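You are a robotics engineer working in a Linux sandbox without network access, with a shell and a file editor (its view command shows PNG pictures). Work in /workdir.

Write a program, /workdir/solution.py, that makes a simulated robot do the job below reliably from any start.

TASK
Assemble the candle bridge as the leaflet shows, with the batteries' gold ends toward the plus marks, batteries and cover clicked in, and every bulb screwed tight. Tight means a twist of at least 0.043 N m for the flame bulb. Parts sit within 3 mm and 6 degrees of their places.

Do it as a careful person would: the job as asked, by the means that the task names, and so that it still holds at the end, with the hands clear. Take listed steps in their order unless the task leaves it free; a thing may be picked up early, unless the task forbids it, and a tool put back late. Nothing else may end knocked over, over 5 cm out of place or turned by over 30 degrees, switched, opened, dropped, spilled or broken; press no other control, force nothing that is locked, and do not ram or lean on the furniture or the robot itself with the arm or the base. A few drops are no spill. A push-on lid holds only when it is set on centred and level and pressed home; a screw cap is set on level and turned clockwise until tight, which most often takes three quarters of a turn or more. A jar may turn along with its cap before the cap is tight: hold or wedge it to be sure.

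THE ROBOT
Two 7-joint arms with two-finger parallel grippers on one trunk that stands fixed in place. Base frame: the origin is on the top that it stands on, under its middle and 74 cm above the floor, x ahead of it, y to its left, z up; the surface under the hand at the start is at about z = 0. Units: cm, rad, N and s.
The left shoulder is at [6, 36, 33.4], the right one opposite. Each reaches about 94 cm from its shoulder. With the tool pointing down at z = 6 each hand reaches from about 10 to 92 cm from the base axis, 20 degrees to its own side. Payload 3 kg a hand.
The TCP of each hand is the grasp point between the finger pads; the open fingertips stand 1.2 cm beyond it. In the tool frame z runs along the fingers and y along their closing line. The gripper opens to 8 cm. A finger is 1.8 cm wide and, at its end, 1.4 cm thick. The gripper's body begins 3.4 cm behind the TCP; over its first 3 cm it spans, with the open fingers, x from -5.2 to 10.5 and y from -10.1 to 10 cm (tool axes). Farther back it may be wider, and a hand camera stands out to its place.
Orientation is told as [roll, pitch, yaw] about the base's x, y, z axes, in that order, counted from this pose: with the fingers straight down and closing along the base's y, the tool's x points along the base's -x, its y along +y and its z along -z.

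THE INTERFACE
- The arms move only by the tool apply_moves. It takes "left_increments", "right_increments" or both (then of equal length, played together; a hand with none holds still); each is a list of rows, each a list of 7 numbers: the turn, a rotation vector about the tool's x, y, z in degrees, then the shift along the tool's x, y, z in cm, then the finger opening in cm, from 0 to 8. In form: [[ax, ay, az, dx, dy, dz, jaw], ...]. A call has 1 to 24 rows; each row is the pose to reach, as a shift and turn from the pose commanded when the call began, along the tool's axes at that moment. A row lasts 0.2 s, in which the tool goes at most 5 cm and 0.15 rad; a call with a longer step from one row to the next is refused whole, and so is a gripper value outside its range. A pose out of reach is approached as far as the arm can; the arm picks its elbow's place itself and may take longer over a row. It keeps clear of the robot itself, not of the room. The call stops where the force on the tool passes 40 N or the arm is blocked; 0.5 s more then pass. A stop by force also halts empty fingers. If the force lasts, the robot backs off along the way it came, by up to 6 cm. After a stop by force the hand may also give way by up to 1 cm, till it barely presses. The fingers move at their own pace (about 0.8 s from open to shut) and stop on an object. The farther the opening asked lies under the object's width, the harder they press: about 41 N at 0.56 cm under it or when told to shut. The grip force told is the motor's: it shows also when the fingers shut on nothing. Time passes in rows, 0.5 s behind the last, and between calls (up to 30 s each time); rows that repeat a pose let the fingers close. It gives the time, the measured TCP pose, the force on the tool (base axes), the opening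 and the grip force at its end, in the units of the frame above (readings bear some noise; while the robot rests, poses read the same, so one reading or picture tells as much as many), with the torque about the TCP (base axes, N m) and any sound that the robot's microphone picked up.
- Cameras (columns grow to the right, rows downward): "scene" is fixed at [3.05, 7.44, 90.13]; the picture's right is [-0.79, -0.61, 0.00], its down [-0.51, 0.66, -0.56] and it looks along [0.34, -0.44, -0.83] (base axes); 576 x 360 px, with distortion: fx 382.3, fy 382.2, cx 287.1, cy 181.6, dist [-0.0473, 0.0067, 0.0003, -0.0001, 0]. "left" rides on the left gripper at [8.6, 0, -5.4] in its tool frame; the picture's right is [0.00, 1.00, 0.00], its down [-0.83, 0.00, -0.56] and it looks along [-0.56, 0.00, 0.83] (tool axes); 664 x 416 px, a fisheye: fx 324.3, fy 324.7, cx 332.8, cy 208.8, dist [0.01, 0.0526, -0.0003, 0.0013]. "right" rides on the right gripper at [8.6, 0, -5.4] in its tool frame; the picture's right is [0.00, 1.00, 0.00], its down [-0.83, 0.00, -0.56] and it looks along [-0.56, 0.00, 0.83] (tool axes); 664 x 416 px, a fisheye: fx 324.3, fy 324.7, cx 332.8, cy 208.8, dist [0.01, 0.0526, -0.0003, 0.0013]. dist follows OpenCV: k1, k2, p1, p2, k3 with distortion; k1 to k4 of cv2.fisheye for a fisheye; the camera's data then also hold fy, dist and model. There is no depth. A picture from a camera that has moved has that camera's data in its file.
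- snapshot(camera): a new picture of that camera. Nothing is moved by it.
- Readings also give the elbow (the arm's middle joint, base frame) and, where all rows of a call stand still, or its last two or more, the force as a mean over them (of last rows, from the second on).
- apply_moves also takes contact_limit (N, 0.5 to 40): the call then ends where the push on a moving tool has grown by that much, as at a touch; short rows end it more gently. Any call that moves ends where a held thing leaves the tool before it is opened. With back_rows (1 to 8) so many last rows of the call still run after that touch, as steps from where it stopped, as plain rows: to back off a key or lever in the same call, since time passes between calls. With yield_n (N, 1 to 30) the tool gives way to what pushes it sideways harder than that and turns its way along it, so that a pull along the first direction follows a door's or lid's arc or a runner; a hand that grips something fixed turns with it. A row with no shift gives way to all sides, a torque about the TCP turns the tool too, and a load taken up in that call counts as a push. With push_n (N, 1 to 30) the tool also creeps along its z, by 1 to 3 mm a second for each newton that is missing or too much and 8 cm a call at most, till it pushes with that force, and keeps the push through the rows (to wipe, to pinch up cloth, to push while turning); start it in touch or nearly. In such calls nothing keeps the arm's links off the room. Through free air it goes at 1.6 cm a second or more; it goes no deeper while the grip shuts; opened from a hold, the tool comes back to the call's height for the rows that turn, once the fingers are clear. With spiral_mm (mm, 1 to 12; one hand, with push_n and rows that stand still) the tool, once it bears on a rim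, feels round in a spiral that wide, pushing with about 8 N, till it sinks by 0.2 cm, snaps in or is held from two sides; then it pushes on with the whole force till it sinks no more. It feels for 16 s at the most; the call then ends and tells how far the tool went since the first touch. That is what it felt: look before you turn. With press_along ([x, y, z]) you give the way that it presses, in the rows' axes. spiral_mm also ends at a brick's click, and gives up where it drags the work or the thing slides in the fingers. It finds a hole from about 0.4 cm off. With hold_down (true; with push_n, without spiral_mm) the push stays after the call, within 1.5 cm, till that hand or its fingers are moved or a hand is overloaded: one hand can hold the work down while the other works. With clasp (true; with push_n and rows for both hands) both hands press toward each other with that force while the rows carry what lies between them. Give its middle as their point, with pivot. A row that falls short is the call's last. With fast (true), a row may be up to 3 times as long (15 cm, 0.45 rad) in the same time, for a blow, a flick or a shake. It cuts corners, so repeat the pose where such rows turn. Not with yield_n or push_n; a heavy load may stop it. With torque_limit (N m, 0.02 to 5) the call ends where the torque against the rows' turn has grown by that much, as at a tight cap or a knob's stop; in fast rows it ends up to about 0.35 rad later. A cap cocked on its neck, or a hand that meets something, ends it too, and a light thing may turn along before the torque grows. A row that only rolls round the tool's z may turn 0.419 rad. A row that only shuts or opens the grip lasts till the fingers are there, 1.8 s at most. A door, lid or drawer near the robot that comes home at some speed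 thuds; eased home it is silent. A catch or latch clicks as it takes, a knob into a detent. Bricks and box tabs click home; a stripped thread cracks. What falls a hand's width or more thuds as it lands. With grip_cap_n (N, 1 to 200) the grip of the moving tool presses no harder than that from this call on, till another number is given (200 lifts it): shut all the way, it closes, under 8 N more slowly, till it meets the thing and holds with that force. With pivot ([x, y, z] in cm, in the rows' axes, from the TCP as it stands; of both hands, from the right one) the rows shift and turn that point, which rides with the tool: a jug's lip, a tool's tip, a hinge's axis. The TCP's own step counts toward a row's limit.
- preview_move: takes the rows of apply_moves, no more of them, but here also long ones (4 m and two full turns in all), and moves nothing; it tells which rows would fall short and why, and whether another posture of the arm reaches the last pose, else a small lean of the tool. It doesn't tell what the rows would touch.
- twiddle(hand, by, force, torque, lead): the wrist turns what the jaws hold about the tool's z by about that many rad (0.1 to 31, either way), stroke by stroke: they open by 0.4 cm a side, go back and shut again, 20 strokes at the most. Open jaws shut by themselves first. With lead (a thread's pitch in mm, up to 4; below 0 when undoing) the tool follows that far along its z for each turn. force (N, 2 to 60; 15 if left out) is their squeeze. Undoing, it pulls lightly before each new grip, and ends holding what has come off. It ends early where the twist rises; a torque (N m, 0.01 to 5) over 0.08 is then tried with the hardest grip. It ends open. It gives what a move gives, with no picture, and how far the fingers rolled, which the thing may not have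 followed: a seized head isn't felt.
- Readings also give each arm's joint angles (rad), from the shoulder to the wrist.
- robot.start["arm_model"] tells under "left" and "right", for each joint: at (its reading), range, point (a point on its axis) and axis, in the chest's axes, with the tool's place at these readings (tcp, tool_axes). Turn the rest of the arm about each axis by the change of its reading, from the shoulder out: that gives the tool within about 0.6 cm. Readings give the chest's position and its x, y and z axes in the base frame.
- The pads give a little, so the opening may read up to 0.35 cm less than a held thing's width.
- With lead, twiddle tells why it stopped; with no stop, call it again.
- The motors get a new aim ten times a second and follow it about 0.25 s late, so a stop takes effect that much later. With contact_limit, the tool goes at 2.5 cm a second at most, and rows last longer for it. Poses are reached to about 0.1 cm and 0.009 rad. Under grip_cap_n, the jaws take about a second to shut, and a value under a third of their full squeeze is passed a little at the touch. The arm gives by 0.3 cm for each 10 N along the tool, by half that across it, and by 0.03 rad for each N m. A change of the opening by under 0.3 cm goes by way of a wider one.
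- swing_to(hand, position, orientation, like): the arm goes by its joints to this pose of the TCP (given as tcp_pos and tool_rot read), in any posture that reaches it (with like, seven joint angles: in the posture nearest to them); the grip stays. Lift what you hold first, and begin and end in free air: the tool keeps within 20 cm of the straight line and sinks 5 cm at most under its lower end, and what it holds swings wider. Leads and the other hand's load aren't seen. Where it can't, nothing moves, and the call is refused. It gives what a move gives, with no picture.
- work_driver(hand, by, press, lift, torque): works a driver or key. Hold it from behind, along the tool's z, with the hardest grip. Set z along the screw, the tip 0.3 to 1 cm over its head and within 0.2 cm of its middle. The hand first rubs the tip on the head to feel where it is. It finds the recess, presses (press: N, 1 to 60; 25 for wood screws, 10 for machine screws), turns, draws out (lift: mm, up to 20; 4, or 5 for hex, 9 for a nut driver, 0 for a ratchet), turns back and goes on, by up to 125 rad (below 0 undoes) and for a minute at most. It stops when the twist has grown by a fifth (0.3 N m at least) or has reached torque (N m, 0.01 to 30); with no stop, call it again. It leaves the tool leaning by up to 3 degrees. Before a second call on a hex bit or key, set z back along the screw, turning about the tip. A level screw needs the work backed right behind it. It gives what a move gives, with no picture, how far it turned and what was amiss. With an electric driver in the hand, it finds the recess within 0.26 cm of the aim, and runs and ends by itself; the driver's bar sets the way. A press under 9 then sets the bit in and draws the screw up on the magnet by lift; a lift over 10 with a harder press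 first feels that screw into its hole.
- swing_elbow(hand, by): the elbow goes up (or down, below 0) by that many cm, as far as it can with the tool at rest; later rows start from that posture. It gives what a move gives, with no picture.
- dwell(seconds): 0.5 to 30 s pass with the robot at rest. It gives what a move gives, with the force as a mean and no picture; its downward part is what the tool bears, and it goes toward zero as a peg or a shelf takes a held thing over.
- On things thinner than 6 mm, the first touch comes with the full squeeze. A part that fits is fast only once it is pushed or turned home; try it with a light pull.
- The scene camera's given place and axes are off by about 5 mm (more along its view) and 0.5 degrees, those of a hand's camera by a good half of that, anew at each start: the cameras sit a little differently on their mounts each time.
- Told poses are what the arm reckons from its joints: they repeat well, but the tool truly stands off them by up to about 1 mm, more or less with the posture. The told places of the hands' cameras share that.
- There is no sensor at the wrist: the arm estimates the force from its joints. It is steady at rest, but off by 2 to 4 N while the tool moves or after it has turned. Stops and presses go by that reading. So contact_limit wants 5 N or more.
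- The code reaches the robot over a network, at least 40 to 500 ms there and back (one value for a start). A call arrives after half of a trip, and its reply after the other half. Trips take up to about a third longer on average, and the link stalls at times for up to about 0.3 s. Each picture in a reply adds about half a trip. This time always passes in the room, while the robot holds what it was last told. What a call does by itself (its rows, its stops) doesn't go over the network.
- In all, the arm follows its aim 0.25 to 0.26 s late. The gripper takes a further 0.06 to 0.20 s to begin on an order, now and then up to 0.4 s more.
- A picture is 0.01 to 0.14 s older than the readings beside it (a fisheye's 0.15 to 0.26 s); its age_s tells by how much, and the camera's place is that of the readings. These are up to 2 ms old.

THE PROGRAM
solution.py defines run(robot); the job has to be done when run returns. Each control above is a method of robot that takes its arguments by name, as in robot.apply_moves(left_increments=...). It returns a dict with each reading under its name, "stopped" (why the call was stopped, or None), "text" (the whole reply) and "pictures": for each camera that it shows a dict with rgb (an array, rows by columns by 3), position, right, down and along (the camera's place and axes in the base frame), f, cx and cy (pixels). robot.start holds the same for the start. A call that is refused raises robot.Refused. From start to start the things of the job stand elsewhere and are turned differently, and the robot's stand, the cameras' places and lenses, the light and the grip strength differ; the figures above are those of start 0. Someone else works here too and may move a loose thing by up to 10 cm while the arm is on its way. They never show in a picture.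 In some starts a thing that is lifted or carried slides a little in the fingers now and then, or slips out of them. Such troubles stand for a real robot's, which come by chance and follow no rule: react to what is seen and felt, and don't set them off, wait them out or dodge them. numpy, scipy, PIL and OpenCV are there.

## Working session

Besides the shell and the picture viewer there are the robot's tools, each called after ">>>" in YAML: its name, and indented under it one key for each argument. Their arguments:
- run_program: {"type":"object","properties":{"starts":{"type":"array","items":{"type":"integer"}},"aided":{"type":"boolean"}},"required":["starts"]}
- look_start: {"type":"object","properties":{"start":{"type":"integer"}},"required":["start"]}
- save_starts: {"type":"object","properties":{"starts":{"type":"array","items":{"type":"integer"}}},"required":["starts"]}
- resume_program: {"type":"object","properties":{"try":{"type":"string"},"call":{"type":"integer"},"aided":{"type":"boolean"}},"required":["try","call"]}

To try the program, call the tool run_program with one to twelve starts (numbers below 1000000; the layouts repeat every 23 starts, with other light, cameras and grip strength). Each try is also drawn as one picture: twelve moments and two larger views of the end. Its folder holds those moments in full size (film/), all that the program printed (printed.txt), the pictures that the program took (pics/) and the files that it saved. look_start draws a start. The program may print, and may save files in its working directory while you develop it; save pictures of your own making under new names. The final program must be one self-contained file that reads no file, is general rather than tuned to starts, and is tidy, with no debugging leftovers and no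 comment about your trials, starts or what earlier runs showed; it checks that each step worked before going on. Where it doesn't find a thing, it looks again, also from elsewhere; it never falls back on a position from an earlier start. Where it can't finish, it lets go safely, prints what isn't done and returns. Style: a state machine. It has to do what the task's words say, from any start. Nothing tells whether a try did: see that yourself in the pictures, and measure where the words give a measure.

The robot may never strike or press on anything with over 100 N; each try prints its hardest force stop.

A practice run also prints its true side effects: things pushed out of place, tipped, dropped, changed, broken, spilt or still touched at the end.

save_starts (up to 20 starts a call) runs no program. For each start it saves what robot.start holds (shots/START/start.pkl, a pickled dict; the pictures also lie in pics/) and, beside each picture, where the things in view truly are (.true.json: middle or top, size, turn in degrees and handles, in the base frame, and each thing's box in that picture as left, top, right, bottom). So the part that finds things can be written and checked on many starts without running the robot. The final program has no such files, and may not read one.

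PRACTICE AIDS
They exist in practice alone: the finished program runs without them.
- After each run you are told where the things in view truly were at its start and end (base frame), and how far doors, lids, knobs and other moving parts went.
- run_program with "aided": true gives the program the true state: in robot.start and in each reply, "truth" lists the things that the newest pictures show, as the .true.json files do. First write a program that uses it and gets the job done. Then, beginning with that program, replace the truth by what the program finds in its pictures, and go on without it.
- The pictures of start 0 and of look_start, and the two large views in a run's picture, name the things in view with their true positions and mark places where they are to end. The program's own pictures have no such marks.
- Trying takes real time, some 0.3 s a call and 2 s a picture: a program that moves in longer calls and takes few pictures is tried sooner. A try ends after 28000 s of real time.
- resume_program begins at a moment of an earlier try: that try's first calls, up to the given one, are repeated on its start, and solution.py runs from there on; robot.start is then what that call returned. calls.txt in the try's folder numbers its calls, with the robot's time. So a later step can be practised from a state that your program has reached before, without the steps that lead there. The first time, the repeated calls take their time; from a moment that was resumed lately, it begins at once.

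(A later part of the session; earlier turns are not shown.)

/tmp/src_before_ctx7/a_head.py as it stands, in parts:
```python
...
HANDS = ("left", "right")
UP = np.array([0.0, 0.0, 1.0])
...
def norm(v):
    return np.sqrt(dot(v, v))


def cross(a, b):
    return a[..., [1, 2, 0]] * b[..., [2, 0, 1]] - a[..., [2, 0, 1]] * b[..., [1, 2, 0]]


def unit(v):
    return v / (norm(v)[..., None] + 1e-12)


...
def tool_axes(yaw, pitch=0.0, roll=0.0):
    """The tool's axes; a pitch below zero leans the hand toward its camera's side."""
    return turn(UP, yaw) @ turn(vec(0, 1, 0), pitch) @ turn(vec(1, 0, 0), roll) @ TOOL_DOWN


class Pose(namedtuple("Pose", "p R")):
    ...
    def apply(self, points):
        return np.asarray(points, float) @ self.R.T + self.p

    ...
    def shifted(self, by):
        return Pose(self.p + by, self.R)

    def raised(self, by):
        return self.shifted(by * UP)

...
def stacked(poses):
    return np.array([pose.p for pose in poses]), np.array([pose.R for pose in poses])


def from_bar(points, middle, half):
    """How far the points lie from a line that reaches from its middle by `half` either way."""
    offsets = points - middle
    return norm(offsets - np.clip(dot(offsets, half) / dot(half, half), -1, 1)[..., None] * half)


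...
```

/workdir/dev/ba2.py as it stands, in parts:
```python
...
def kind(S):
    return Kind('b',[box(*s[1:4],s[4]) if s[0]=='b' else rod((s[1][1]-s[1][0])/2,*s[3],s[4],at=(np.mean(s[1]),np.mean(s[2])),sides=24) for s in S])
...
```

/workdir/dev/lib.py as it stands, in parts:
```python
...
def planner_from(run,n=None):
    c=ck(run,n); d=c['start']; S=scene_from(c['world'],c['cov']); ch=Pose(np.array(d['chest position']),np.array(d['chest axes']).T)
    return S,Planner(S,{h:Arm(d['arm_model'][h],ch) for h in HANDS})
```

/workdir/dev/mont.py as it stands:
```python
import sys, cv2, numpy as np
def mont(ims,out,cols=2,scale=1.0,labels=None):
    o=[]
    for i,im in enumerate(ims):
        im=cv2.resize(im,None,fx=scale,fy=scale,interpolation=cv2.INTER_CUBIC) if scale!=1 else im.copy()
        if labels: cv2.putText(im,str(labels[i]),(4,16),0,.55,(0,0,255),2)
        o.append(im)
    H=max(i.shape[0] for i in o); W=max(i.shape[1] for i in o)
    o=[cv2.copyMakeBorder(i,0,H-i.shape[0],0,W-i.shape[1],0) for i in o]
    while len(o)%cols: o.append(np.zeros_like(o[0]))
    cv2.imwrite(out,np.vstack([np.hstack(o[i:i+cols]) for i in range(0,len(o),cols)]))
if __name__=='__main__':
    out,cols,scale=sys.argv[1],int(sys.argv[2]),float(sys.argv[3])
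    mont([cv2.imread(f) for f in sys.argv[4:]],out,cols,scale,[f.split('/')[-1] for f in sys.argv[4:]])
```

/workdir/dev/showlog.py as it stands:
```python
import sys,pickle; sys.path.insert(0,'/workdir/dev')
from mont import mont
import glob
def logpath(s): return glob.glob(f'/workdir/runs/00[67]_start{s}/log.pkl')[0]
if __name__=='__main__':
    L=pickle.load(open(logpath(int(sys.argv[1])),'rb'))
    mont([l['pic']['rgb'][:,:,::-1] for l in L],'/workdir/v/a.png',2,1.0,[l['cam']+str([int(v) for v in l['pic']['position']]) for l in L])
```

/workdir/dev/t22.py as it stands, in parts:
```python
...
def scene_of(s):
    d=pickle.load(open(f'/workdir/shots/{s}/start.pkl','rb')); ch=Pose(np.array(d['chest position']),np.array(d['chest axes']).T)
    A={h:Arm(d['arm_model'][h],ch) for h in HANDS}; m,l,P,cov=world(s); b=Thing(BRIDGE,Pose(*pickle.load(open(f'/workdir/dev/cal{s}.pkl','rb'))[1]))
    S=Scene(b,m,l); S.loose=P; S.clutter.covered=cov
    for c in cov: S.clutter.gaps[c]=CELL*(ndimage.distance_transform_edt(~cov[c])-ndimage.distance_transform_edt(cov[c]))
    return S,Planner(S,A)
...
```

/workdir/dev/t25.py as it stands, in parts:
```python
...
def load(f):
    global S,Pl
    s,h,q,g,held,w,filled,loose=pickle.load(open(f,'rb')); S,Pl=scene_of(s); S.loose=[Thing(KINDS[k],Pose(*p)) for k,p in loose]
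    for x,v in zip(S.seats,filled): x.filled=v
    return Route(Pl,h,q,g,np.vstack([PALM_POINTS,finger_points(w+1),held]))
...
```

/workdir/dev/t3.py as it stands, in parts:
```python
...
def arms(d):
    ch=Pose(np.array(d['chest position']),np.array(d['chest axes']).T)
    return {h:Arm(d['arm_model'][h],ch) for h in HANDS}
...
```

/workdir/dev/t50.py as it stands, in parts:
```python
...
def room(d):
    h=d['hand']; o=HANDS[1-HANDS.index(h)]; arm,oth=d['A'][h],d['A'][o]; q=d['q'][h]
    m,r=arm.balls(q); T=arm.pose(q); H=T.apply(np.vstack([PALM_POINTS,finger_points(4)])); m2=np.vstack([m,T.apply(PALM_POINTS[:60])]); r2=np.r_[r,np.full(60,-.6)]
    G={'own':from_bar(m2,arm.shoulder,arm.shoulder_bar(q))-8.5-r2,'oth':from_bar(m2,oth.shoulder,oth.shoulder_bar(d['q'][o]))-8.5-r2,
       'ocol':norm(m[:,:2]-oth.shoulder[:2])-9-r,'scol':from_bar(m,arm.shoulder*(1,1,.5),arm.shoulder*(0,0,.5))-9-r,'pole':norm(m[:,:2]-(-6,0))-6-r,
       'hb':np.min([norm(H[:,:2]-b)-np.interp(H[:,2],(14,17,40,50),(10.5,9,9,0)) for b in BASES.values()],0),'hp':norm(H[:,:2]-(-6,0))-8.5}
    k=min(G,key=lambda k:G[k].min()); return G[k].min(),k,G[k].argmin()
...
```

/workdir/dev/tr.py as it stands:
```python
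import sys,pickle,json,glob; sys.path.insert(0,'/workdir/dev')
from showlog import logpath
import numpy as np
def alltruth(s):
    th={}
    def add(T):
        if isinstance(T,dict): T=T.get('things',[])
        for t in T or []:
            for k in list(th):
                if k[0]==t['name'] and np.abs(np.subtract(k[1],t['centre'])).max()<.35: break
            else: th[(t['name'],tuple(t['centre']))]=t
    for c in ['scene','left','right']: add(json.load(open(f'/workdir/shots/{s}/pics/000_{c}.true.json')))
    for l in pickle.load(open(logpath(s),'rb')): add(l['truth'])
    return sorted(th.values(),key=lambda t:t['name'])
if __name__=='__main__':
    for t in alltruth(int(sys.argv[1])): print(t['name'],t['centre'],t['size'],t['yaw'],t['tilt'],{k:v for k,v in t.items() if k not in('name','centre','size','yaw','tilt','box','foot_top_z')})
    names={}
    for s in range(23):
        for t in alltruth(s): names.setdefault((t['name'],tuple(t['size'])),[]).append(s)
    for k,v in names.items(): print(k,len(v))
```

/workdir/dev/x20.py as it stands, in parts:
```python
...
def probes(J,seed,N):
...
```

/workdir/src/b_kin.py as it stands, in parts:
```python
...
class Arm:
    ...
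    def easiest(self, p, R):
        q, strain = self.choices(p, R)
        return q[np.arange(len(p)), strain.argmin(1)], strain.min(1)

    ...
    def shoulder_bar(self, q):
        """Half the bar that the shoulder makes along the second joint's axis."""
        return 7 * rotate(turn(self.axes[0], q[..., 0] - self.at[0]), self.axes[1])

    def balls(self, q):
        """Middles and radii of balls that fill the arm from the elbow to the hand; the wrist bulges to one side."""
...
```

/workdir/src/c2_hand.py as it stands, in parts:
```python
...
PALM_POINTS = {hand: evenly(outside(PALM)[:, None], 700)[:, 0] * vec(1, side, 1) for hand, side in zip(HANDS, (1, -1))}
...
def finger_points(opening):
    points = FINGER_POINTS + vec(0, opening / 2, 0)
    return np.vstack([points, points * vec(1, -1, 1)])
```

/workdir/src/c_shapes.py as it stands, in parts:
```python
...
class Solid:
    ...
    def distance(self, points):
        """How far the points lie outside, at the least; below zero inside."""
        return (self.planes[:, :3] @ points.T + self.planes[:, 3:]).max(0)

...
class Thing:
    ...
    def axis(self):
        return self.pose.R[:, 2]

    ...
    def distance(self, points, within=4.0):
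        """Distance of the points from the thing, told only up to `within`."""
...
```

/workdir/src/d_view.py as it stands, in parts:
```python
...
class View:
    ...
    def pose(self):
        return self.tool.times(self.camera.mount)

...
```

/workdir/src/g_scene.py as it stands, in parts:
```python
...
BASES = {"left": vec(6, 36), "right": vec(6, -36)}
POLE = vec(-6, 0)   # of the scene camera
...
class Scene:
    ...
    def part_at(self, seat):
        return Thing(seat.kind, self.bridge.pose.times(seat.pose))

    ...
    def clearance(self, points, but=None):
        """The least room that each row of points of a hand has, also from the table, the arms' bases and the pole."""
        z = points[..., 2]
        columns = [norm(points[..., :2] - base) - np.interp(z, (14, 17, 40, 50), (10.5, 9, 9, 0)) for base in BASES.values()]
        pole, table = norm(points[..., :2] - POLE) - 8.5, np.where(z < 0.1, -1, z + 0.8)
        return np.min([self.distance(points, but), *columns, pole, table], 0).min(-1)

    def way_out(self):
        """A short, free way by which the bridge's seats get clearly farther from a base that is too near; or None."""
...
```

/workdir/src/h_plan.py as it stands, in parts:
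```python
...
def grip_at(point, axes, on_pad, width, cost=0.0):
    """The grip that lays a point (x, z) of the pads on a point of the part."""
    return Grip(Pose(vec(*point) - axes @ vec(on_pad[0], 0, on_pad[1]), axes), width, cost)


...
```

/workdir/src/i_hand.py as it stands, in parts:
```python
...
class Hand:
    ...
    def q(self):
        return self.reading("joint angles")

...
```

```bash
cd /workdir && export OMP_NUM_THREADS=1 OPENBLAS_NUM_THREADS=1 && cat > dev/t54.py <<'EOF'
exec(open('/workdir/dev/t22.py').read().split("if __name__")[0])
def why(Pl,hand,q):
    arm,other=Pl.arms[hand],Pl.arms[HANDS[hand=='left']]; m,r=arm.balls(q); col=arm.shoulder[2]/2*UP; T=arm.pose(q); P=T.apply(PALM_POINTS[hand][:60])
    G={'scene':Pl.scene.distance(m,within=10)-r,'z':m[:,2]-r,'pole':norm(m[:,:2]-POLE)-6-r,'ocol':norm((m-other.shoulder)[:,:2])-9-r,'scol':from_bar(m,arm.shoulder-col,col)-9-r,
       'own':from_bar(m,arm.shoulder,arm.shoulder_bar(q))-8.5-r,'oth':from_bar(m,other.shoulder,other.shoulder_bar(other.parked))-8.5-r,
       'ownP':from_bar(P,arm.shoulder,arm.shoulder_bar(q))-7.9,'othP':from_bar(P,other.shoulder,other.shoulder_bar(other.parked))-7.9}
    k=min(G,key=lambda k:G[k].min()); return '%s%d:%.1f'%(k,G[k].argmin(),G[k].min())
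if __name__=='__main__':
  for a in sys.argv[1:]:
    s,k=map(int,a.split(':')); S,Pl=scene_of(s); S.loose=[]; by=S.way_out()
    if by is not None: S.bridge.pose=S.bridge.pose.shifted(by)
    for x in S.seats[:k+1]: x.filled=True
    seat=S.seats[k]; pt=S.part_at(seat).pose.raised(-.4).p; print(a,pt,[norm(pt[:2]-b).round(0) for b in BASES.values()])
    for h in HANDS:
        o=[]
        for yaw in np.radians(np.arange(-180,180,20)):
            t=grip_at(pt,tool_axes(yaw),(0,1.2),0).pose; (q,),(st,)=Pl.arms[h].easiest(*stacked([t]))
            c=S.clearance(t.apply(PALM_POINTS[h])[None],seat)[0]
            o.append('%.0f:'%np.degrees(yaw)+('-' if st==np.inf else 'c%.1f/%s%s'%(c,why(Pl,h,q),'P'*bool(abs(q[4])>1.8))))
        print(' ',h,*o)
EOF
python3 dev/t54.py 0:13 0:15 6:13 6:15 16:13
```

```text
0:13 [ 26.093 -41.414  11.611] [np.float64(80.0), np.float64(21.0)]
  left -180:c2.0/oth5:-4.8 -160:c2.0/oth5:-5.7 -140:c2.0/oth5:-5.1 -120:c1.3/oth5:-4.5 -100:c1.3/oth5:-5.4 -80:c2.0/oth5:-4.8 -60:c2.0/oth5:-5.7 -40:c2.0/oth5:-5.1 -20:c1.1/oth5:-4.5 0:c1.3/oth5:-5.4 20:c2.0/oth5:-4.8 40:c2.0/oth5:-7.1 60:- 80:c1.2/oth6:-3.5 100:c2.0/oth5:-5.7 120:c2.0/oth5:-5.1 140:c2.0/oth5:-4.5 160:c2.0/oth5:-5.4
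  right -180:c2.0/own9:0.8P -160:c2.0/own9:0.9P -140:c2.0/own9:0.9P -120:c1.3/own9:0.9P -100:c1.2/own9:0.9P -80:c1.8/own9:0.8P -60:c2.0/own9:0.9P -40:c2.0/own9:0.9P -20:c1.1/own9:0.9P 0:c1.3/own9:0.9P 20:c2.0/own9:0.8P 40:c2.0/own9:0.9P 60:c1.4/own9:0.8P 80:c1.2/own9:0.9P 100:c2.0/own9:0.9P 120:c2.0/own9:0.9P 140:c2.0/own9:0.9P 160:c2.0/own9:0.9P
0:15 [ 31.549 -43.91   13.811] [np.float64(84.0), np.float64(27.0)]
  left -180:- -160:- -140:- -120:- -100:- -80:- -60:- -40:- -20:- 0:- 20:- 40:- 60:- 80:- 100:- 120:- 140:- 160:-
  right -180:- -160:- -140:- -120:- -100:- -80:- -60:- -40:- -20:- 0:- 20:- 40:- 60:- 80:- 100:- 120:- 140:- 160:-
6:13 [ 1.913 -9.714 11.59 ] [np.float64(46.0), np.float64(27.0)]
  left -180:c-2.5/pole6:-9.1 -160:c-5.7/pole6:-9.7 -140:c-6.1/pole6:-9.3 -120:c-5.5/pole6:-9.8 -100:c-2.2/pole6:-9.5 -80:c-3.9/pole6:-9.1 -60:c-6.7/pole6:-9.7 -40:c-6.6/pole6:-9.3 -20:c-3.6/pole6:-9.8 0:c-2.9/pole6:-9.5 20:c-5.7/pole6:-8.1 40:c-6.1/pole6:-3.2 60:c-5.5/pole6:-7.3 80:c-2.7/pole6:-9.1 100:c-1.1/pole6:-9.7 120:c-1.3/pole6:-9.3 140:c-1.4/pole6:-9.8 160:c-1.2/pole6:-9.5
  right -180:c-2.9/pole3:1.4P -160:c-5.7/pole7:-7.3P -140:c-6.1/pole7:-7.2P -120:c-5.5/pole7:-7.3P -100:c-2.7/pole7:-7.3P -80:c-3.9/pole7:-7.2P -60:c-6.7/pole7:-7.3P -40:c-6.6/pole7:-7.2P -20:c-3.6/pole7:-7.3P 0:c-2.5/pole7:-7.3P 20:c-5.7/pole7:-7.2P 40:c-6.1/pole7:-7.3P 60:c-5.5/pole7:-7.2P 80:c-2.2/pole7:-7.3P 100:c-1.3/pole7:-7.3P 120:c-1.3/pole7:-7.2P 140:c-1.3/pole7:-7.3P 160:c-1.0/pole7:-7.3P
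6:15 [ 7.866 -8.965 13.79 ] [np.float64(45.0), np.float64(27.0)]
  left -180:c2.0/pole6:-5.0 -160:c0.2/pole6:-4.6 -140:c-2.1/pole6:-5.1 -120:c-2.1/pole6:-4.8 -100:c-1.7/pole6:-4.5 -80:c1.1/pole6:-4.9 -60:c-1.2/pole6:-4.6 -40:c-2.7/pole6:-5.1 -20:c-2.6/pole6:-4.8 0:c-0.4/pole6:-4.4 20:c0.2/pole6:-4.9 40:c-2.1/pole6:2.7 60:c-2.1/pole6:-0.3 80:c-1.7/pole6:-5.0 100:c1.1/pole6:-4.6 120:c2.0/pole6:-5.1 140:c2.0/pole6:-4.8 160:c2.0/pole6:-4.5
  right -180:- -160:c0.2/pole6:-2.7 -140:- -120:c-2.1/own5:-5.3 -100:- -80:- -60:- -40:- -20:c-2.6/own5:-5.3 0:c-0.4/pole6:-2.6 20:- 40:c-2.1/own5:-5.3 60:- 80:- 100:c1.1/pole6:-2.7 120:- 140:c2.0/own5:-5.3 160:-
16:13 [ 29.387 -41.881  11.641] [np.float64(81.0), np.float64(24.0)]
  left -180:- -160:- -140:- -120:- -100:- -80:- -60:- -40:- -20:- 0:- 20:- 40:- 60:- 80:- 100:- 120:- 140:- 160:-
  right -180:c1.4/scene0:4.0P -160:c1.4/scene0:4.0P -140:c2.0/scene0:4.0P -120:c2.0/scene0:4.0P -100:c2.0/scene0:4.0P -80:c2.0/scene0:4.0P -60:c2.0/scene0:4.0P -40:c2.0/scene0:4.0P -20:c2.0/scene0:4.0P 0:c1.4/scene0:4.0P 20:c1.4/scene0:4.0P 40:c2.0/scene0:4.0P 60:c2.0/scene0:4.0P 80:c2.0/scene0:4.0P 100:c2.0/scene0:4.0P 120:c2.0/scene0:4.0P 140:c2.0/scene0:4.0P 160:c2.0/scene0:4.0P
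```

```bash
cd /workdir && export OMP_NUM_THREADS=1 OPENBLAS_NUM_THREADS=1 && python3 dev/t50.py | head -12 && cat > /tmp/t.py <<'EOF'
exec(open('/workdir/dev/t22.py').read().split("if __name__")[0])
for s in range(23):
    S,Pl=scene_of(s)
    o=[(t.kind.name[:3],t.pose.p.round(1).tolist(),'ly'*bool(abs(t.axis[2])<.7),[int(norm(t.pose.p[:2]-b)) for b in (*BASES.values(),POLE)]) for t in S.loose if min(norm(t.pose.p[:2]-b) for b in (*BASES.values(),POLE))<19]
    if o: print(s,*o)
EOF
python3 /tmp/t.py
```

```text
left -1.0 0.9776756998059808 [0.442 0.897 0.   ] [0.442 0.897 0.   ]
right 1.0 0.9777111498909203 [0.206 0.979 0.   ] [0.206 0.979 0.   ]
0 ('sle', [17.8, -24.2, 2.9], '', [61, 16, 33])
1 ('bul', [7.4, -11.9, 2.6], '', [47, 24, 17]) ('dri', [16.7, 21.8, 0.6], '', [17, 58, 31])
2 ('dri', [22.6, 35.3, 0.5], '', [16, 73, 45])
3 ('dri', [10.5, -6.0, 0.6], '', [42, 30, 17]) ('dri', [6.8, 10.8, 0.5], '', [25, 46, 16]) ('dri', [18.6, 30.3, 0.7], '', [13, 67, 39])
4 ('sle', [14.4, 20.7, 2.9], '', [17, 57, 29]) ('bat', [18.8, -28.1, 1.3], 'ly', [65, 15, 37]) ('dri', [8.8, 23.1, 0.5], '', [13, 59, 27])
5 ('sle', [18.8, -45.0, 2.9], '', [82, 15, 51]) ('bul', [3.6, -49.4, 2.6], '', [85, 13, 50])
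6 ('cov', [21.2, -41.9, 1.5], '', [79, 16, 49]) ('sle', [17.9, 24.0, 2.9], '', [16, 61, 33]) ('dri', [5.9, 18.3, 0.6], '', [17, 54, 21])
7 ('bul', [7.5, -17.5, 2.6], '', [53, 18, 22])
8 ('cov', [14.5, -49.4, 1.6], '', [85, 15, 53])
10 ('dri', [21.3, 27.8, 0.5], '', [17, 65, 38])
11 ('sle', [24.6, 39.1, 2.9], '', [18, 77, 49]) ('bul', [19.5, -36.7, 2.6], '', [73, 13, 44]) ('dri', [9.4, 18.5, 0.6], '', [17, 54, 24])
12 ('bul', [11.7, -47.4, 2.6], '', [83, 12, 50]) ('bul', [9.0, -20.4, 2.6], '', [56, 15, 25]) ('dri', [9.2, -8.8, 0.6], '', [44, 27, 17]) ('dri', [-1.6, -10.1, 0.6], '', [46, 26, 11])
13 ('sle', [17.6, 26.7, 2.9], '', [14, 63, 35])
14 ('bat', [18.2, -42.3, 1.3], 'ly', [79, 13, 48])
15 ('sle', [24.6, 32.1, 1.1], 'ly', [18, 70, 44]) ('dri', [14.7, 25.5, 0.6], '', [13, 62, 32])
16 ('sle', [15.3, -23.0, 2.9], '', [59, 15, 31]) ('dri', [7.0, -20.1, 0.6], '', [56, 15, 23]) ('dri', [9.6, -5.7, 0.7], '', [41, 30, 16])
18 ('sle', [19.5, -33.3, 2.9], '', [70, 13, 41]) ('dri', [21.9, -36.8, 0.6], '', [74, 15, 46])
19 ('sle', [17.0, 29.4, 2.9], '', [12, 66, 37]) ('dri', [23.8, 32.4, 0.6], '', [18, 70, 44]) ('dri', [7.9, 7.6, 0.7], '', [28, 43, 15])
20 ('sle', [20.0, 40.8, 2.9], '', [14, 78, 48]) ('bul', [23.1, -30.1, 2.6], '', [68, 18, 41]) ('bul', [12.3, -20.0, 2.6], '', [56, 17, 27]) ('dri', [22.0, 38.8, 0.6], '', [16, 76, 47])
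21 ('sle', [21.1, 29.2, 2.9], '', [16, 66, 39]) ('dri', [10.2, 9.1, 0.7], '', [27, 45, 18]) ('dri', [11.0, 23.4, 0.6], '', [13, 59, 28])
22 ('bat', [14.9, -49.5, 1.3], 'ly', [85, 16, 53]) ('bul', [12.5, -23.6, 2.6], '', [59, 14, 29]) ('dri', [12.1, 0.5, 0.6], '', [36, 36, 18])Traceback (most recent call last):
  File "/workdir/dev/t50.py", line 13, in <module>
    R=[(room(d),d) for d in D]
        ~~~~^^^
  File "/workdir/dev/t50.py", line 7, in room
    m,r=arm.balls(q); T=arm.pose(q); H=T.apply(np.vstack([PALM_POINTS,finger_points(4)])); m2=np.vstack([m,T.apply(PALM_POINTS[:60])]); r2=np.r_[r,np.full(60,-.6)]
                                               ~~~~~~~~~^^^^^^^^^^^^^^^^^^^^^^^^^^^^^^^^
    return _nx.concatenate(arrs, 0, dtype=dtype, casting=casting)
           ~~~~~~~~~~~~~~~^^^^^^^^^^^^^^^^^^^^^^^^^^^^^^^^^^^^^^^
ValueError: all the input array dimensions except for the concatenation axis must match exactly, but along dimension 1, the array at index 0 has size 1 and the array at index 1 has size 3
```

```bash
cd /workdir && export OMP_NUM_THREADS=1 OPENBLAS_NUM_THREADS=1 && sed -i 's/np.vstack(\[PALM_POINTS,/np.vstack([PALM_POINTS[h],/; s/PALM_POINTS\[:60\]/PALM_POINTS[h][:60]/' dev/t50.py && python3 dev/t50.py | sed -n 3,9p; cat > /tmp/t.py <<'EOF'
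from t50 import *
for r,d in [(room(d),d) for d in D]:
    if r[1] in('pole','hp'):
        h=d['hand']; m,rr=d['A'][h].balls(d['q'][h]); T=d['A'][h].pose(d['q'][h]); H=T.apply(PALM_POINTS[h])
        print(d['lab'],r[1],np.round(r[0],1),r[2],h,'tcp',T.p.round(0),'at',(m[r[2]] if r[1]=='pole' else np.vstack([H,T.apply(finger_points(4))])[r[2]]).round(1),rr[r[2]] if r[1]=='pole' else '')
EOF
cd dev; PYTHONPATH=. python3 /tmp/t.py | sed 1,2d | sort | head -50; cd ..; cat dev/t23.py; ls start0/pics runs/027_start106 | head -30
```

```text
own 9 [-1.1 -0.9 -0.5 -0.5  0.3] [] ok [-2.8 -1.6 -1.1 -0.9 -0.9]
oth 60 [-1.9 -0.6 -0.3  0.   0.6] [1.1 1.2 1.4 1.5] ok [-1.7 -0.7 -0.1  0.   0.1]
ocol 1 [-0.9 -0.9 -0.9 -0.9 -0.9] [] ok [9.3 9.4]
scol 0  [] ok []
pole 12 [-5.5 -3.6 -1.7 -1.6 -1. ] [] ok [-5.  -4.8 -4.6 -3.7 -3.1]
hb 72 [-3.8 -0.8 -0.4 -0.2  0.1] [] ok [-2.9 -2.5 -2.  -1.4 -1.3]
hp 15 [-5.2 -3.5 -2.2 -1.2 -0.3] [] ok [-5.  -3.9 -3.5 -2.8 -2.3]
__name__='x'; exec(open('/workdir/dev/t22.py').read())
def blame(pose,pts,but):
    P=pose.apply(pts); c=S.clearance(P[:,None],but); i=c.argmin(); w=[t.kind.name for t in (*S.things(but,S.leaflet),*S.keep_out) if abs(t.distance(P[i:i+1])[0]-c[i])<1e-6]
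    return '%.2f %s %s'%(c[i],w or ('z%.1f'%P[i,2]),pts[i].round(0))
def diag(choices,but):
    best=[]
    for n,g in enumerate(GRIPS[kind]):
        ch=[c for c in choices(g) if np.isfinite(tilt_cost(c[1].R))]
        if not ch: continue
        op=g.width+1+2*abs(g.aside)*bool(but)
        pts=np.vstack([finger_points(op),PALM_POINTS]); room=S.clearance(placed(pts,*stacked([c[1] for c in ch])),but); i=room.argmax()
        st=Pl.stances(ch,op,but); ok=[h for h in HANDS if Pl.best([s for s in st if s.hand==h])]
        best.append((room[i],n,(room>.05).sum(),len(st),ok,int(np.degrees(np.arccos(-ch[i][1].R[2,2].clip(-1,1)))),blame(ch[i][1],pts,but)))
    for b in sorted(best,key=lambda b:-b[0])[:2]: print('     ',*b[1:])
    print('      ok:',{h:[b[1] for b in best if h in b[4]] for h in HANDS})
for a in sys.argv[1:]:
    s,k=map(int,a.split(':')); S,Pl=scene_of(s); seat=S.seats[k]; kind=seat.kind
    for x in S.seats[:k]: x.filled=True
    S.loose=[p for p in S.loose if any(x.kind is p.kind for x in S.seats[k:])]
    print(a,seat.name,'radii',[int(norm(S.part_at(seat).pose.p[:2]-b)) for b in BASES.values()]); 
    diag(lambda g:place_choices(kind,Pl.seat_goals(seat),g),None)
    for p in S.loose:
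        if p.kind is kind and not Pl.transfer([p],Pl.seat_goals(seat)):
            print('   part',S.mat.pose.local(p.pose.p).round(1),p.axis.round(1),[int(norm(p.pose.p[:2]-b)) for b in BASES.values()],len(S.free_spots(p))); diag(lambda g:pick_choices(p,g,72),p)
runs/027_start106:
calls.txt
ck103.pkl
ck140.pkl
ck174.pkl
ck215.pkl
ck242.pkl
ck267.pkl
ck29.pkl
ck293.pkl
ck306.pkl
ck333.pkl
ck363.pkl
ck394.pkl
ck423.pkl
ck452.pkl
ck464.pkl
ck477.pkl
ck505.pkl
ck53.pkl
ck535.pkl
ck566.pkl
ck597.pkl
ck661.pkl
ck67.pkl
ck718.pkl
ck786.pkl
ck846.pkl
ck919.pkl
dbg.txtTraceback (most recent call last):
  File "/tmp/t.py", line 1, in <module>
    from t50 import *
  File "/workdir/dev/t50.py", line 1, in <module>
    from t41 import *
  File "/workdir/dev/t41.py", line 1, in <module>
    from lib import *
  File "/workdir/dev/lib.py", line 2, in <module>
    for f in sorted(glob.glob('/workdir/src/*.py'),key=lambda f:f.split('/')[-1].replace('_','0')): exec(compile(open(f).read(),f,'exec'))
                                                                                                    ~~~~^^^^^^^^^^^^^^^^^^^^^^^^^^^^^^^^^^
  File "/workdir/src/a_head.py", line 11, in <module>
    import cv2
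ModuleNotFoundError: No module named 'cv2'
```

```bash
cd /workdir && export OMP_NUM_THREADS=1 OPENBLAS_NUM_THREADS=1 && cp /tmp/t.py dev/t55.py && python3 dev/t55.py | sed 1,2d | sort | head -60; python3 dev/t23.py 15:12 11:17 17:7 2>&1 | cut -c1-200
```

```text
body hp -0.2 202 left tcp [12.  5.  5.] at [ 2.   2.3 10. ] 
body hp -0.2 86 left tcp [ 8. -0.  6.] at [ 2.3  0.7 13.7] 
body hp -0.4 1 left tcp [10. -7.  3.] at [ 1.2 -3.8  8.8] 
body hp -1.0 9 right tcp [11. -0.  6.] at [ 1.5  0.3 10.2] 
body hp -1.4 570 right tcp [ 3. -8.  3.] at [-1.3 -5.3 10.1] 
body hp -2.2 257 left tcp [ 9.  3. 10.] at [ 0.1 -1.6 14.7] 
body hp -2.2 45 right tcp [  7. -10.   8.] at [-0.2 -2.5 12.1] 
body hp -2.2 94 right tcp [ 8. -3.  7.] at [-1.  -3.8 16. ] 
body hp -3.0 9 right tcp [ 7. -2.  7.] at [-3.2 -4.8 10.7] 
body hp -3.2 25 right tcp [11.  8.  9.] at [-1.4  2.6 13.4] 
body hp -3.3 602 right tcp [ 7.  3. 12.] at [-1.8 -3.  18.4] 
body hp -3.6 602 right tcp [ 9. -0. 16.] at [-1.2 -1.1 22.2] 
body hp -4.3 223 left tcp [ 7. -4. 16.] at [-2.2 -1.9 23.3] 
body hp -4.6 202 right tcp [ 7. -4. 22.] at [-2.1  0.2 26.8] 
body hp -5.2 566 left tcp [ 2.  7. 19.] at [-5.6  3.2 30.4] 
body pole -1.0 6 right tcp [8. 2. 4.] at [ 3.3 -2.1 26.9] 4.5
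body pole -1.3 7 left tcp [7. 5. 7.] at [ 3.5  1.8 29.1] 5.0
body pole -1.6 6 left tcp [ 9. -3.  7.] at [ 1.3  5.  28.2] 4.5
body pole -1.7 6 right tcp [10. 10.  5.] at [ 1.9  4.  26.8] 4.5
body pole -1.8 4 right tcp [10.  2.  3.] at [ 1.5  0.6 41.8] 3.3
body pole -3.0 6 left tcp [13.  4. 16.] at [-5.5  7.4 30.2] 4.5
body pole -3.5 2 left tcp [27. 21.  7.] at [-4.9  8.4 42.4] 6.0
body pole -3.8 6 right tcp [ 10. -10.  17.] at [-1.2 -4.7 37.2] 4.5
body pole -5.0 8 right tcp [ 1. -9. 19.] at [-3.7 -4.9 42.7] 4.5
body pole -5.5 8 right tcp [ 9.  1. 22.] at [-2.4 -3.5 42.8] 4.5
body pole 0.5 4 left tcp [ 14. -19.   7.] at [ 3.6 -1.9 40.7] 3.3
ok hp -0.1 137 right tcp [ 6. -2.  6.] at [ 2.2 -1.9 12. ] 
ok hp -0.3 137 left tcp [ 4.  0. 19.] at [ 2.2 -0.5 25.8] 
ok hp -0.3 255 right tcp [7. 1. 7.] at [ 2.2 -0.  14.1] 
ok hp -0.4 570 left tcp [ 8. -1.  6.] at [ 2.1 -0.1 12.5] 
ok hp -0.6 137 left tcp [3. 7. 6.] at [ 0.9  3.9 11.7] 
ok hp -0.7 223 right tcp [ 6. -2. 11.] at [ 1.8 -0.9 21.5] 
ok hp -1.2 266 left tcp [ 6.  3. 16.] at [-0.6 -5.  18. ] 
ok hp -1.2 570 left tcp [ 7. -2. 20.] at [ 1.2 -1.5 27.1] 
ok hp -1.9 522 right tcp [ 5.  3. 14.] at [ 0.6 -0.1 19.2] 
ok hp -2.0 570 left tcp [ 6. -3.  8.] at [ 0.1 -2.1 14.2] 
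ok hp -2.3 45 left tcp [ 7. -1.  8.] at [-1.5 -4.3 13. ] 
ok hp -2.8 223 left tcp [ 6. -2. 16.] at [-0.4  0.7 25.1] 
ok hp -3.5 298 right tcp [5. 6. 6.] at [-1.9  2.8 15.4] 
ok hp -3.9 206 left tcp [ 5. -1. 22.] at [-1.9  2.1 31. ] 
ok hp -5.0 223 right tcp [ 7. -1.  6.] at [-3.3 -2.2 10.7] 
ok hp 0.9 298 right tcp [ 7.  5. 15.] at [ 2.9  2.9 25.2] 
ok hp 1.1 37 left tcp [ 7. -4. 22.] at [ 3.3 -2.5 33.4] 
ok hp 1.6 703 left tcp [ 6. -5. 23.] at [ 2.3 -5.6 22.6] 
ok hp 1.7 703 left tcp [ 6. -5. 23.] at [ 2.4 -5.7 22.7] 
ok hp 1.9 707 right tcp [ 8.  3. 23.] at [ 3.9  3.4 23.7] 
ok hp 10.0 137 left tcp [15.  0. 20.] at [12.5 -0.5 26.6] 
ok hp 10.1 137 left tcp [15.  0. 20.] at [12.6 -0.4 26.6] 
ok hp 10.4 45 left tcp [21. -2. 10.] at [12.1 -5.5 15.5] 
ok hp 10.5 45 left tcp [21. -2. 10.] at [12.2 -5.7 15.4] 
ok hp 11.1 266 left tcp [19. 10. 14.] at [13.4  2.3 19.2] 
ok hp 11.2 202 left tcp [22.  5. 24.] at [13.7 -1.3 28.9] 
ok hp 11.2 266 left tcp [19. 10. 14.] at [13.5  2.3 19.2] 
ok hp 11.3 202 left tcp [22.  5. 24.] at [13.8 -1.3 28.9] 
ok hp 11.3 703 right tcp [15. 10. 22.] at [12.4  7.2 21.6] 
ok hp 11.3 9 right tcp [19.  9. 26.] at [13.7  1.5 31.5] 
ok hp 11.4 9 right tcp [19. 10. 26.] at [13.9  1.6 31.6] 
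ok hp 11.5 703 right tcp [15. 10. 22.] at [12.6  7.3 21.6] 
ok hp 11.6 25 right tcp [22. 15. 10.] at [12.9  6.8 17.8] 
ok hp 11.7 25 right tcp [22. 15. 10.] at [13.   6.9 17.9] 
15:12 sleeve at +0 cm radii [46, 48]
Traceback (most recent call last):
  File "/workdir/dev/t23.py", line 21, in <module>
    diag(lambda g:place_choices(kind,Pl.seat_goals(seat),g),None)
    ~~~~^^^^^^^^^^^^^^^^^^^^^^^^^^^^^^^^^^^^^^^^^^^^^^^^^^^^^^^^^
  File "/workdir/dev/t23.py", line 11, in diag
    pts=np.vstack([finger_points(op),PALM_POINTS]); room=S.clearance(placed(pts,*stacked([c[1] for c in ch])),but); i=room.argmax()
ValueError: all the input array dimensions except for the concatenation axis must match exactly, but along dimension 1, the array at index 0 has size 3 and the array at index 1 has size 1
```

```bash
cd /workdir && export OMP_NUM_THREADS=1 OPENBLAS_NUM_THREADS=1 && cat > dev/t55.py <<'EOF'
from t50 import *
for s in range(23):
    d=pickle.load(open(f'/workdir/shots/{s}/start.pkl','rb')); p=d['pictures']['scene']; print(s,np.round(p['position'],1),np.round(p['along'],2),end=' | ' if s%3<2 else '\n')
print()
for s in (17,9,10,8):
  S,Pl=planner_from(f'028_start{s}'); print('start',s)
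  for p in pickle.load(open(f'/workdir/runs/028_start{s}/probes.pkl','rb')):
    t=p['text']+(p['stopped'] or ''); lab='other' if 'other arm' in t else 'body' if "robot's body" in t else 'ok'; d=dict(p,lab=lab,A=Pl.arms); r=room(d)
    if r[1] in('pole','hp') and r[0]<1:
        h=d['hand']; m,rr=d['A'][h].balls(d['q'][h]); T=d['A'][h].pose(d['q'][h]); H=T.apply(PALM_POINTS[h])
        print(' ',d['lab'],r[1],np.round(r[0],1),(m[r[2]] if r[1]=='pole' else np.vstack([H,T.apply(finger_points(4))])[r[2]]).round(0),rr[r[2]] if r[1]=='pole' else '',end=';')
  print()
EOF
python3 dev/t55.py | sed 1,2d; sed -i "s/pts=np.vstack(\[finger_points(op),PALM_POINTS\])/pts=np.vstack([finger_points(op),PALM_POINTS['left']])/" dev/t23.py;  python3 dev/t23.py 15:12 11:17 17:7 2>&1 | cut -c1-200
```

```text
0 [ 3.   7.4 90.1] [ 0.34 -0.44 -0.83] | 1 [  10.5 -101.1   40.3] [ 0.34  0.89 -0.31] | 2 [-70.8 172.  133.4] [ 0.43 -0.72 -0.54]
3 [  4.2   4.5 106.9] [ 0.27 -0.07 -0.96] | 4 [ -3.4   0.5 112.8] [ 0.25 -0.04 -0.97] | 5 [-12.5  29.5 126.3] [ 0.32 -0.44 -0.84]
6 [  0.7  -2.4 108.5] [ 0.19 -0.02 -0.98] | 7 [ -5.1  10.  113.4] [ 0.26 -0.04 -0.97] | 8 [  1.1 -92.2  75.8] [ 0.3   0.67 -0.68]
9 [ 11.7 -85.2  67.6] [ 0.29  0.74 -0.6 ] | 10 [ -6.  -79.   80.3] [ 0.32  0.64 -0.7 ] | 11 [12.2 71.  73.2] [ 0.26 -0.66 -0.7 ]
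12 [ -2.2 -77.9  96.4] [ 0.26  0.44 -0.86] | 13 [  6.4 -81.9  75.1] [ 0.28  0.7  -0.66] | 14 [  9.6 -13.1 104.7] [ 0.23  0.06 -0.97]
15 [ 7.2 74.4 69.9] [ 0.31 -0.69 -0.65] | 16 [-7.6 19.3 91. ] [ 0.38 -0.41 -0.83] | 17 [12.8 58.6 70.5] [ 0.34 -0.63 -0.7 ]
18 [   5.3 -140.4   57.7] [ 0.22  0.85 -0.47] | 19 [-11.6   7.1 113.6] [ 0.35 -0.05 -0.93] | 20 [ -8.6 -14.4 111.7] [ 0.35  0.14 -0.93]
21 [ -3.    2.9 109.1] [ 0.35 -0.01 -0.94] | 22 [-18.1  17.9  88.7] [ 0.53 -0.31 -0.79] | 
start 17
  body pole -3.8 [-1. -5. 37.] 4.5;  body pole -1.0 [ 3. -2. 27.] 4.5;  ok hp -0.3 [ 2. -0. 14.] ;  ok hp -0.1 [ 2. -2. 12.] ;  body hp -0.2 [ 2.  2. 10.] ;  ok pole -0.3 [ 6.  2. 55.] 6.0;
start 9
  ok hp -3.5 [-2.  3. 15.] ;  ok pole -4.8 [-2.  6. 43.] 6.0;  body pole -3.5 [-5.  8. 42.] 6.0;  ok pole -4.6 [-2.  6. 43.] 6.0;  ok hp -1.2 [-1. -5. 18.] ;  body hp -2.2 [ 0. -2. 15.] ;  body hp -2.2 [-0. -3. 12.] ;  body hp -4.6 [-2.  0. 27.] ;  body pole 0.5 [ 4. -2. 41.] 3.3;  ok hp -5.0 [-3. -2. 11.] ;  body hp -3.0 [-3. -5. 11.] ;
start 10
  body hp -0.2 [ 2.  1. 14.] ;  ok pole -5.0 [-3.  6. 45.] 6.0;  ok hp -2.0 [ 0. -2. 14.] ;  ok hp -0.6 [ 1.  4. 12.] ;  ok pole 0.1 [ 1. 10. 53.] 6.0;  ok pole 0.2 [ 1. 10. 53.] 6.0;  body hp -1.0 [ 1.  0. 10.] ;  body pole -5.5 [-2. -4. 43.] 4.5;  ok hp -2.8 [-0.  1. 25.] ;  body pole -1.6 [ 1.  5. 28.] 4.5;  ok pole -2.4 [ 1.  3. 43.] 4.5;  ok hp -0.7 [ 2. -1. 21.] ;  body hp -3.2 [-1.  3. 13.] ;  ok hp -2.3 [-2. -4. 13.] ;  ok pole -0.6 [ 2.  2. 56.] 3.3;  other pole -1.7 [ 0. -4. 54.] 3.3;  ok pole -0.8 [ 2.  2. 56.] 3.3;  ok hp -0.3 [ 2. -0. 26.] ;  body pole -1.7 [ 2.  4. 27.] 4.5;  body hp -3.6 [-1. -1. 22.] ;  body pole -5.0 [-4. -5. 43.] 4.5;  body hp -3.3 [-2. -3. 18.] ;  body hp -0.4 [ 1. -4.  9.] ;  ok hp -1.2 [ 1. -2. 27.] ;  ok pole -1.6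 [ 3. -6. 60.] 6.0;  body pole -1.8 [ 2.  1. 42.] 3.3;  ok hp 0.9 [ 3.  3. 25.] ;  body hp -1.4 [-1. -5. 10.] ;
start 8
  body hp -4.3 [-2. -2. 23.] ;  ok hp -0.4 [ 2. -0. 13.] ;  ok pole -3.0 [-4.  7. 37.] 4.5;  ok pole -1.3 [-4.  9. 43.] 4.5;  body hp -5.2 [-6.  3. 30.] ;  body hp -2.2 [-1. -4. 16.] ;  ok hp -3.9 [-2.  2. 31.] ;  body pole -3.0 [-6.  7. 30.] 4.5;  ok pole -1.4 [ 1. -4. 51.] 3.3;  ok hp -1.9 [ 1. -0. 19.] ;  body pole -1.3 [ 4.  2. 29.] 5.0;  ok pole -3.7 [-1.  4. 40.] 4.5;  ok pole -3.1 [ 0.  4. 37.] 4.5;
15:12 sleeve at +0 cm radii [46, 48]
      0 72 144 ['left', 'right'] 0 1.58 ['bridge'] [-1.  2.  1.]
      1 72 144 ['left', 'right'] 14 1.38 ['bridge'] [-1.  2.  1.]
      ok: {'left': [0, 1, 2, 3, 4, 5, 6, 7, 8, 9, 10, 11, 12, 13, 14, 15, 16, 17, 18, 19, 20, 21, 22, 23, 24, 25, 26, 27, 28, 29, 30, 31, 32, 33], 'right': [0, 1, 2, 3, 4, 5, 6, 7, 8, 9, 10, 11, 12, 1
   part [-13.1  30.6   1.1] [-0.1 -1.   0. ] [18, 70] 8
      12 0 0 [] 30 0.01 z7.6 [  2. -10.  -5.]
      11 0 0 [] 30 -0.20 z6.5 [-1. 10. -3.]
      ok: {'left': [], 'right': []}
11:17 bulb at +0 cm radii [45, 50]
      0 48 96 ['left', 'right'] 0 1.18 ['bridge'] [0. 1. 1.]
      1 24 48 ['left', 'right'] 14 1.00 ['bridge'] [-1.  1.  1.]
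      ok: {'left': [0, 1, 2, 3, 4, 5, 6, 7, 8, 9, 10, 11, 12, 13, 14, 15, 16], 'right': [0, 1, 2, 3, 4, 5, 6, 7, 8, 9, 10, 11, 12, 13, 14, 15, 16]}
   part [ -8.2 -29.6   0.6] [0.1 0.9 0.3] [68, 24] 8
      1 0 0 [] 55 -1.00 z-0.7 [1. 1. 1.]
      2 0 0 [] 72 -1.00 z-0.4 [-1.  1. -1.]
      ok: {'left': [], 'right': []}
17:7 drip ring at +0 cm radii [63, 37]
      6 70 99 ['left', 'right'] 45 1.68 ['bridge'] [-0. -2.  0.]
      19 70 99 ['left', 'right'] 45 1.68 ['bridge'] [-0. -2.  0.]
      ok: {'left': [0, 1, 2, 3, 4, 5, 6, 7, 8, 9, 10, 11, 12, 13, 14, 15, 16, 17, 18, 19, 20], 'right': [0, 1, 2, 3, 4, 5, 6, 7, 8, 9, 10, 11, 12, 13, 14, 15, 16, 17, 18, 19, 20]}
```

```bash
cd /workdir && python3 -c "
import cv2,numpy as np,glob
I=[cv2.imread(glob.glob(f'shots/{s}/pics/*scene*.png')[0]) for s in (2,5,6,22)]
I=[cv2.resize(i,(768,480),interpolation=cv2.INTER_CUBIC) for i in I]
cv2.imwrite('/tmp/m.png',np.vstack([np.hstack(I[:2]),np.hstack(I[2:])]))"
```

```text
(no output)
```

View /tmp/m.png

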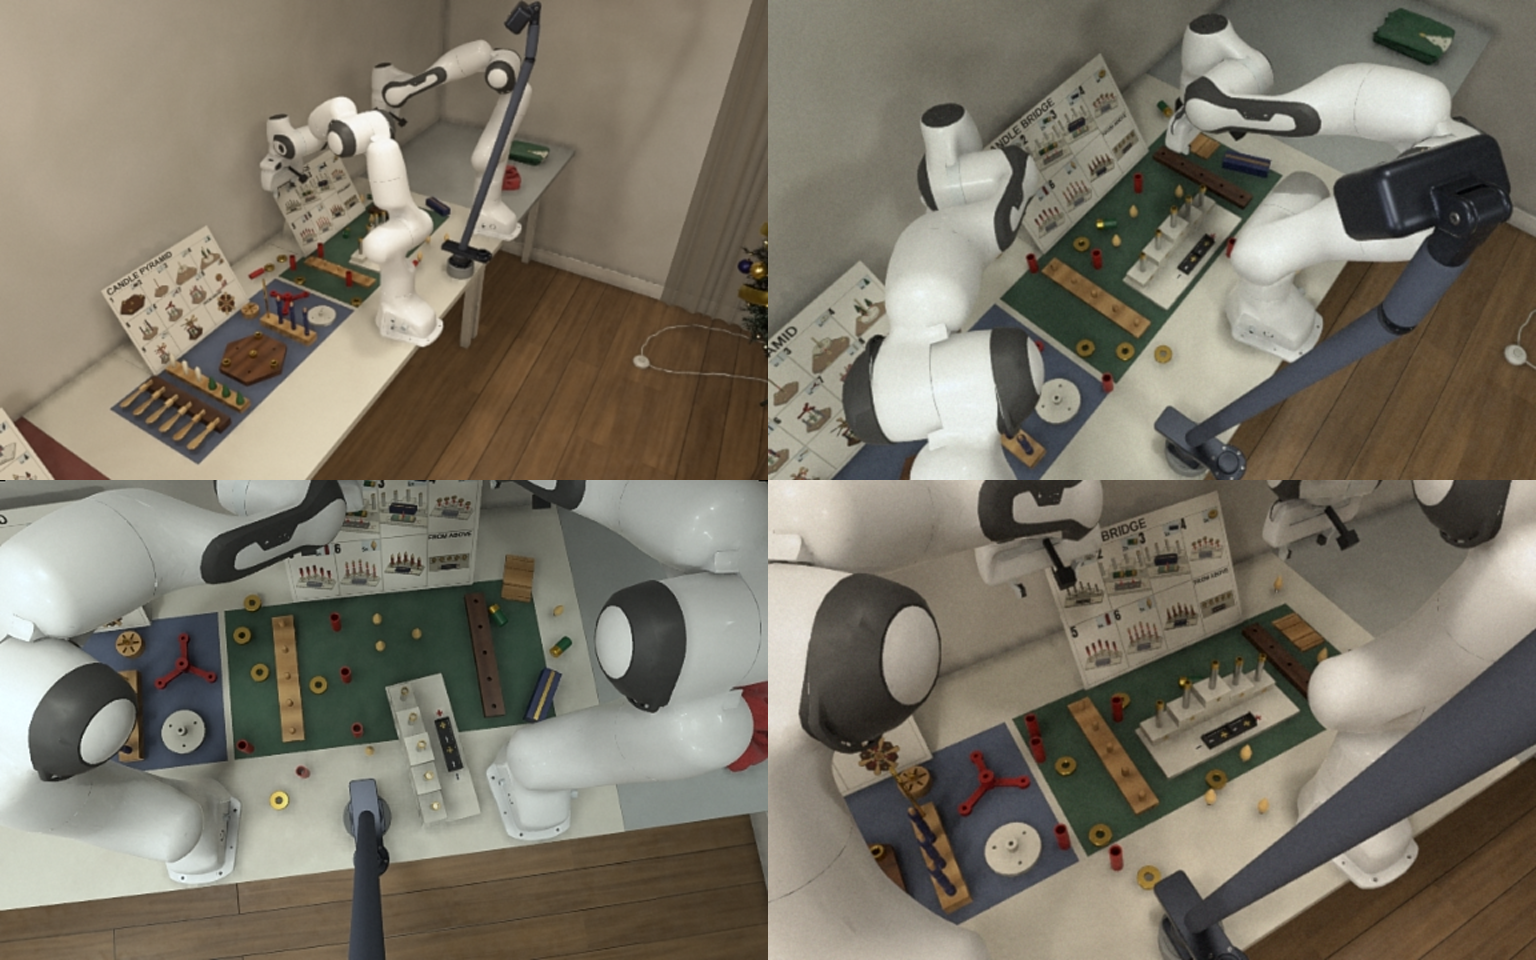

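```bash
cd /workdir && export OMP_NUM_THREADS=1 && cat > dev/t56.py <<'EOF'
from lib import *
def cam(s): return pickle.load(open(f'/workdir/shots/{s}/start.pkl','rb'))['pictures']['scene']
def KD(p): return np.array([[p['f'],0,p['cx']],[0,p['fy'],p['cy']],[0,0,1]]),np.array(p['dist'],float)
def proj(p,P):
    R=np.array([p['right'],p['down'],p['along']]); return cv2.projectPoints(((np.array(P,float)-p['position'])@R.T).reshape(-1,1,3),np.zeros(3),np.zeros(3),*KD(p))[0][:,0]
def ray(p,uv):
    m=cv2.undistortPoints(np.array([[uv]],float)*.75,*KD(p))[0,0]; return unit(np.array([p['right'],p['down'],p['along']]).T@np.r_[m,1])
# mast: planes through two image points each
N=[];b=[]
for s,a,c in ((2,(466,240),(528,62)),(5,(430,435),(630,318)),(6,(368,340),(366,478)),(22,(445,425),(760,205))):
    p=cam(s); n=unit(cross(ray(p,a),ray(p,c))); N.append(n); b.append(n@p['position'])
N=np.array(N); b=np.array(b)
for z in (10,30,50,70):
    x=np.linalg.lstsq(N[:,:2],b-N[:,2]*z,rcond=None)[0]; print(z,x,N[:,:2]@x+N[:,2]*z-b)
I=[]
for s in (5,6,22,19,3,20):
    p=cam(s); c=proj(p,[[0,0,8]])[0].astype(int); im=cv2.copyMakeBorder(p['rgb'][:,:,::-1],80,80,80,80,0); sc=5; r=45
    im=cv2.resize((255*(im[c[1]+80-r:c[1]+80+r,c[0]+80-r:c[0]+80+r]/255.)**.7).astype(np.uint8),None,fx=sc,fy=sc,interpolation=cv2.INTER_CUBIC)
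    def dr(P,col,cl=True): cv2.polylines(im,[((proj(p,P)-c+r+.5)*sc).astype(np.int32)],cl,col,1,cv2.LINE_AA)
    an=np.linspace(0,6.28,30)
    for z in (0,5): dr(np.c_[4.5*np.cos(an),4.5*np.sin(an),an*0+z],(0,0,255))
    dr([[5,2,10],[5,-2,10],[-8,-2,10],[-8,2,10]],(0,255,0)); dr([[-2,0,10],[-8,0,50]],(255,255,0),False)
    I.append(im)
cv2.imwrite('/tmp/m.png',np.vstack([np.hstack(I[:3]),np.hstack(I[3:])]))
EOF
python3 dev/t56.py
```

```text
10 [0.222 0.458] [-0.578  0.034 -0.126  0.516]
30 [-4.238  0.439] [-0.49   0.034 -0.109  0.433]
50 [-8.698  0.419] [-0.402  0.033 -0.092  0.349]
70 [-13.158   0.4  ] [-0.314  0.033 -0.075  0.266]
```

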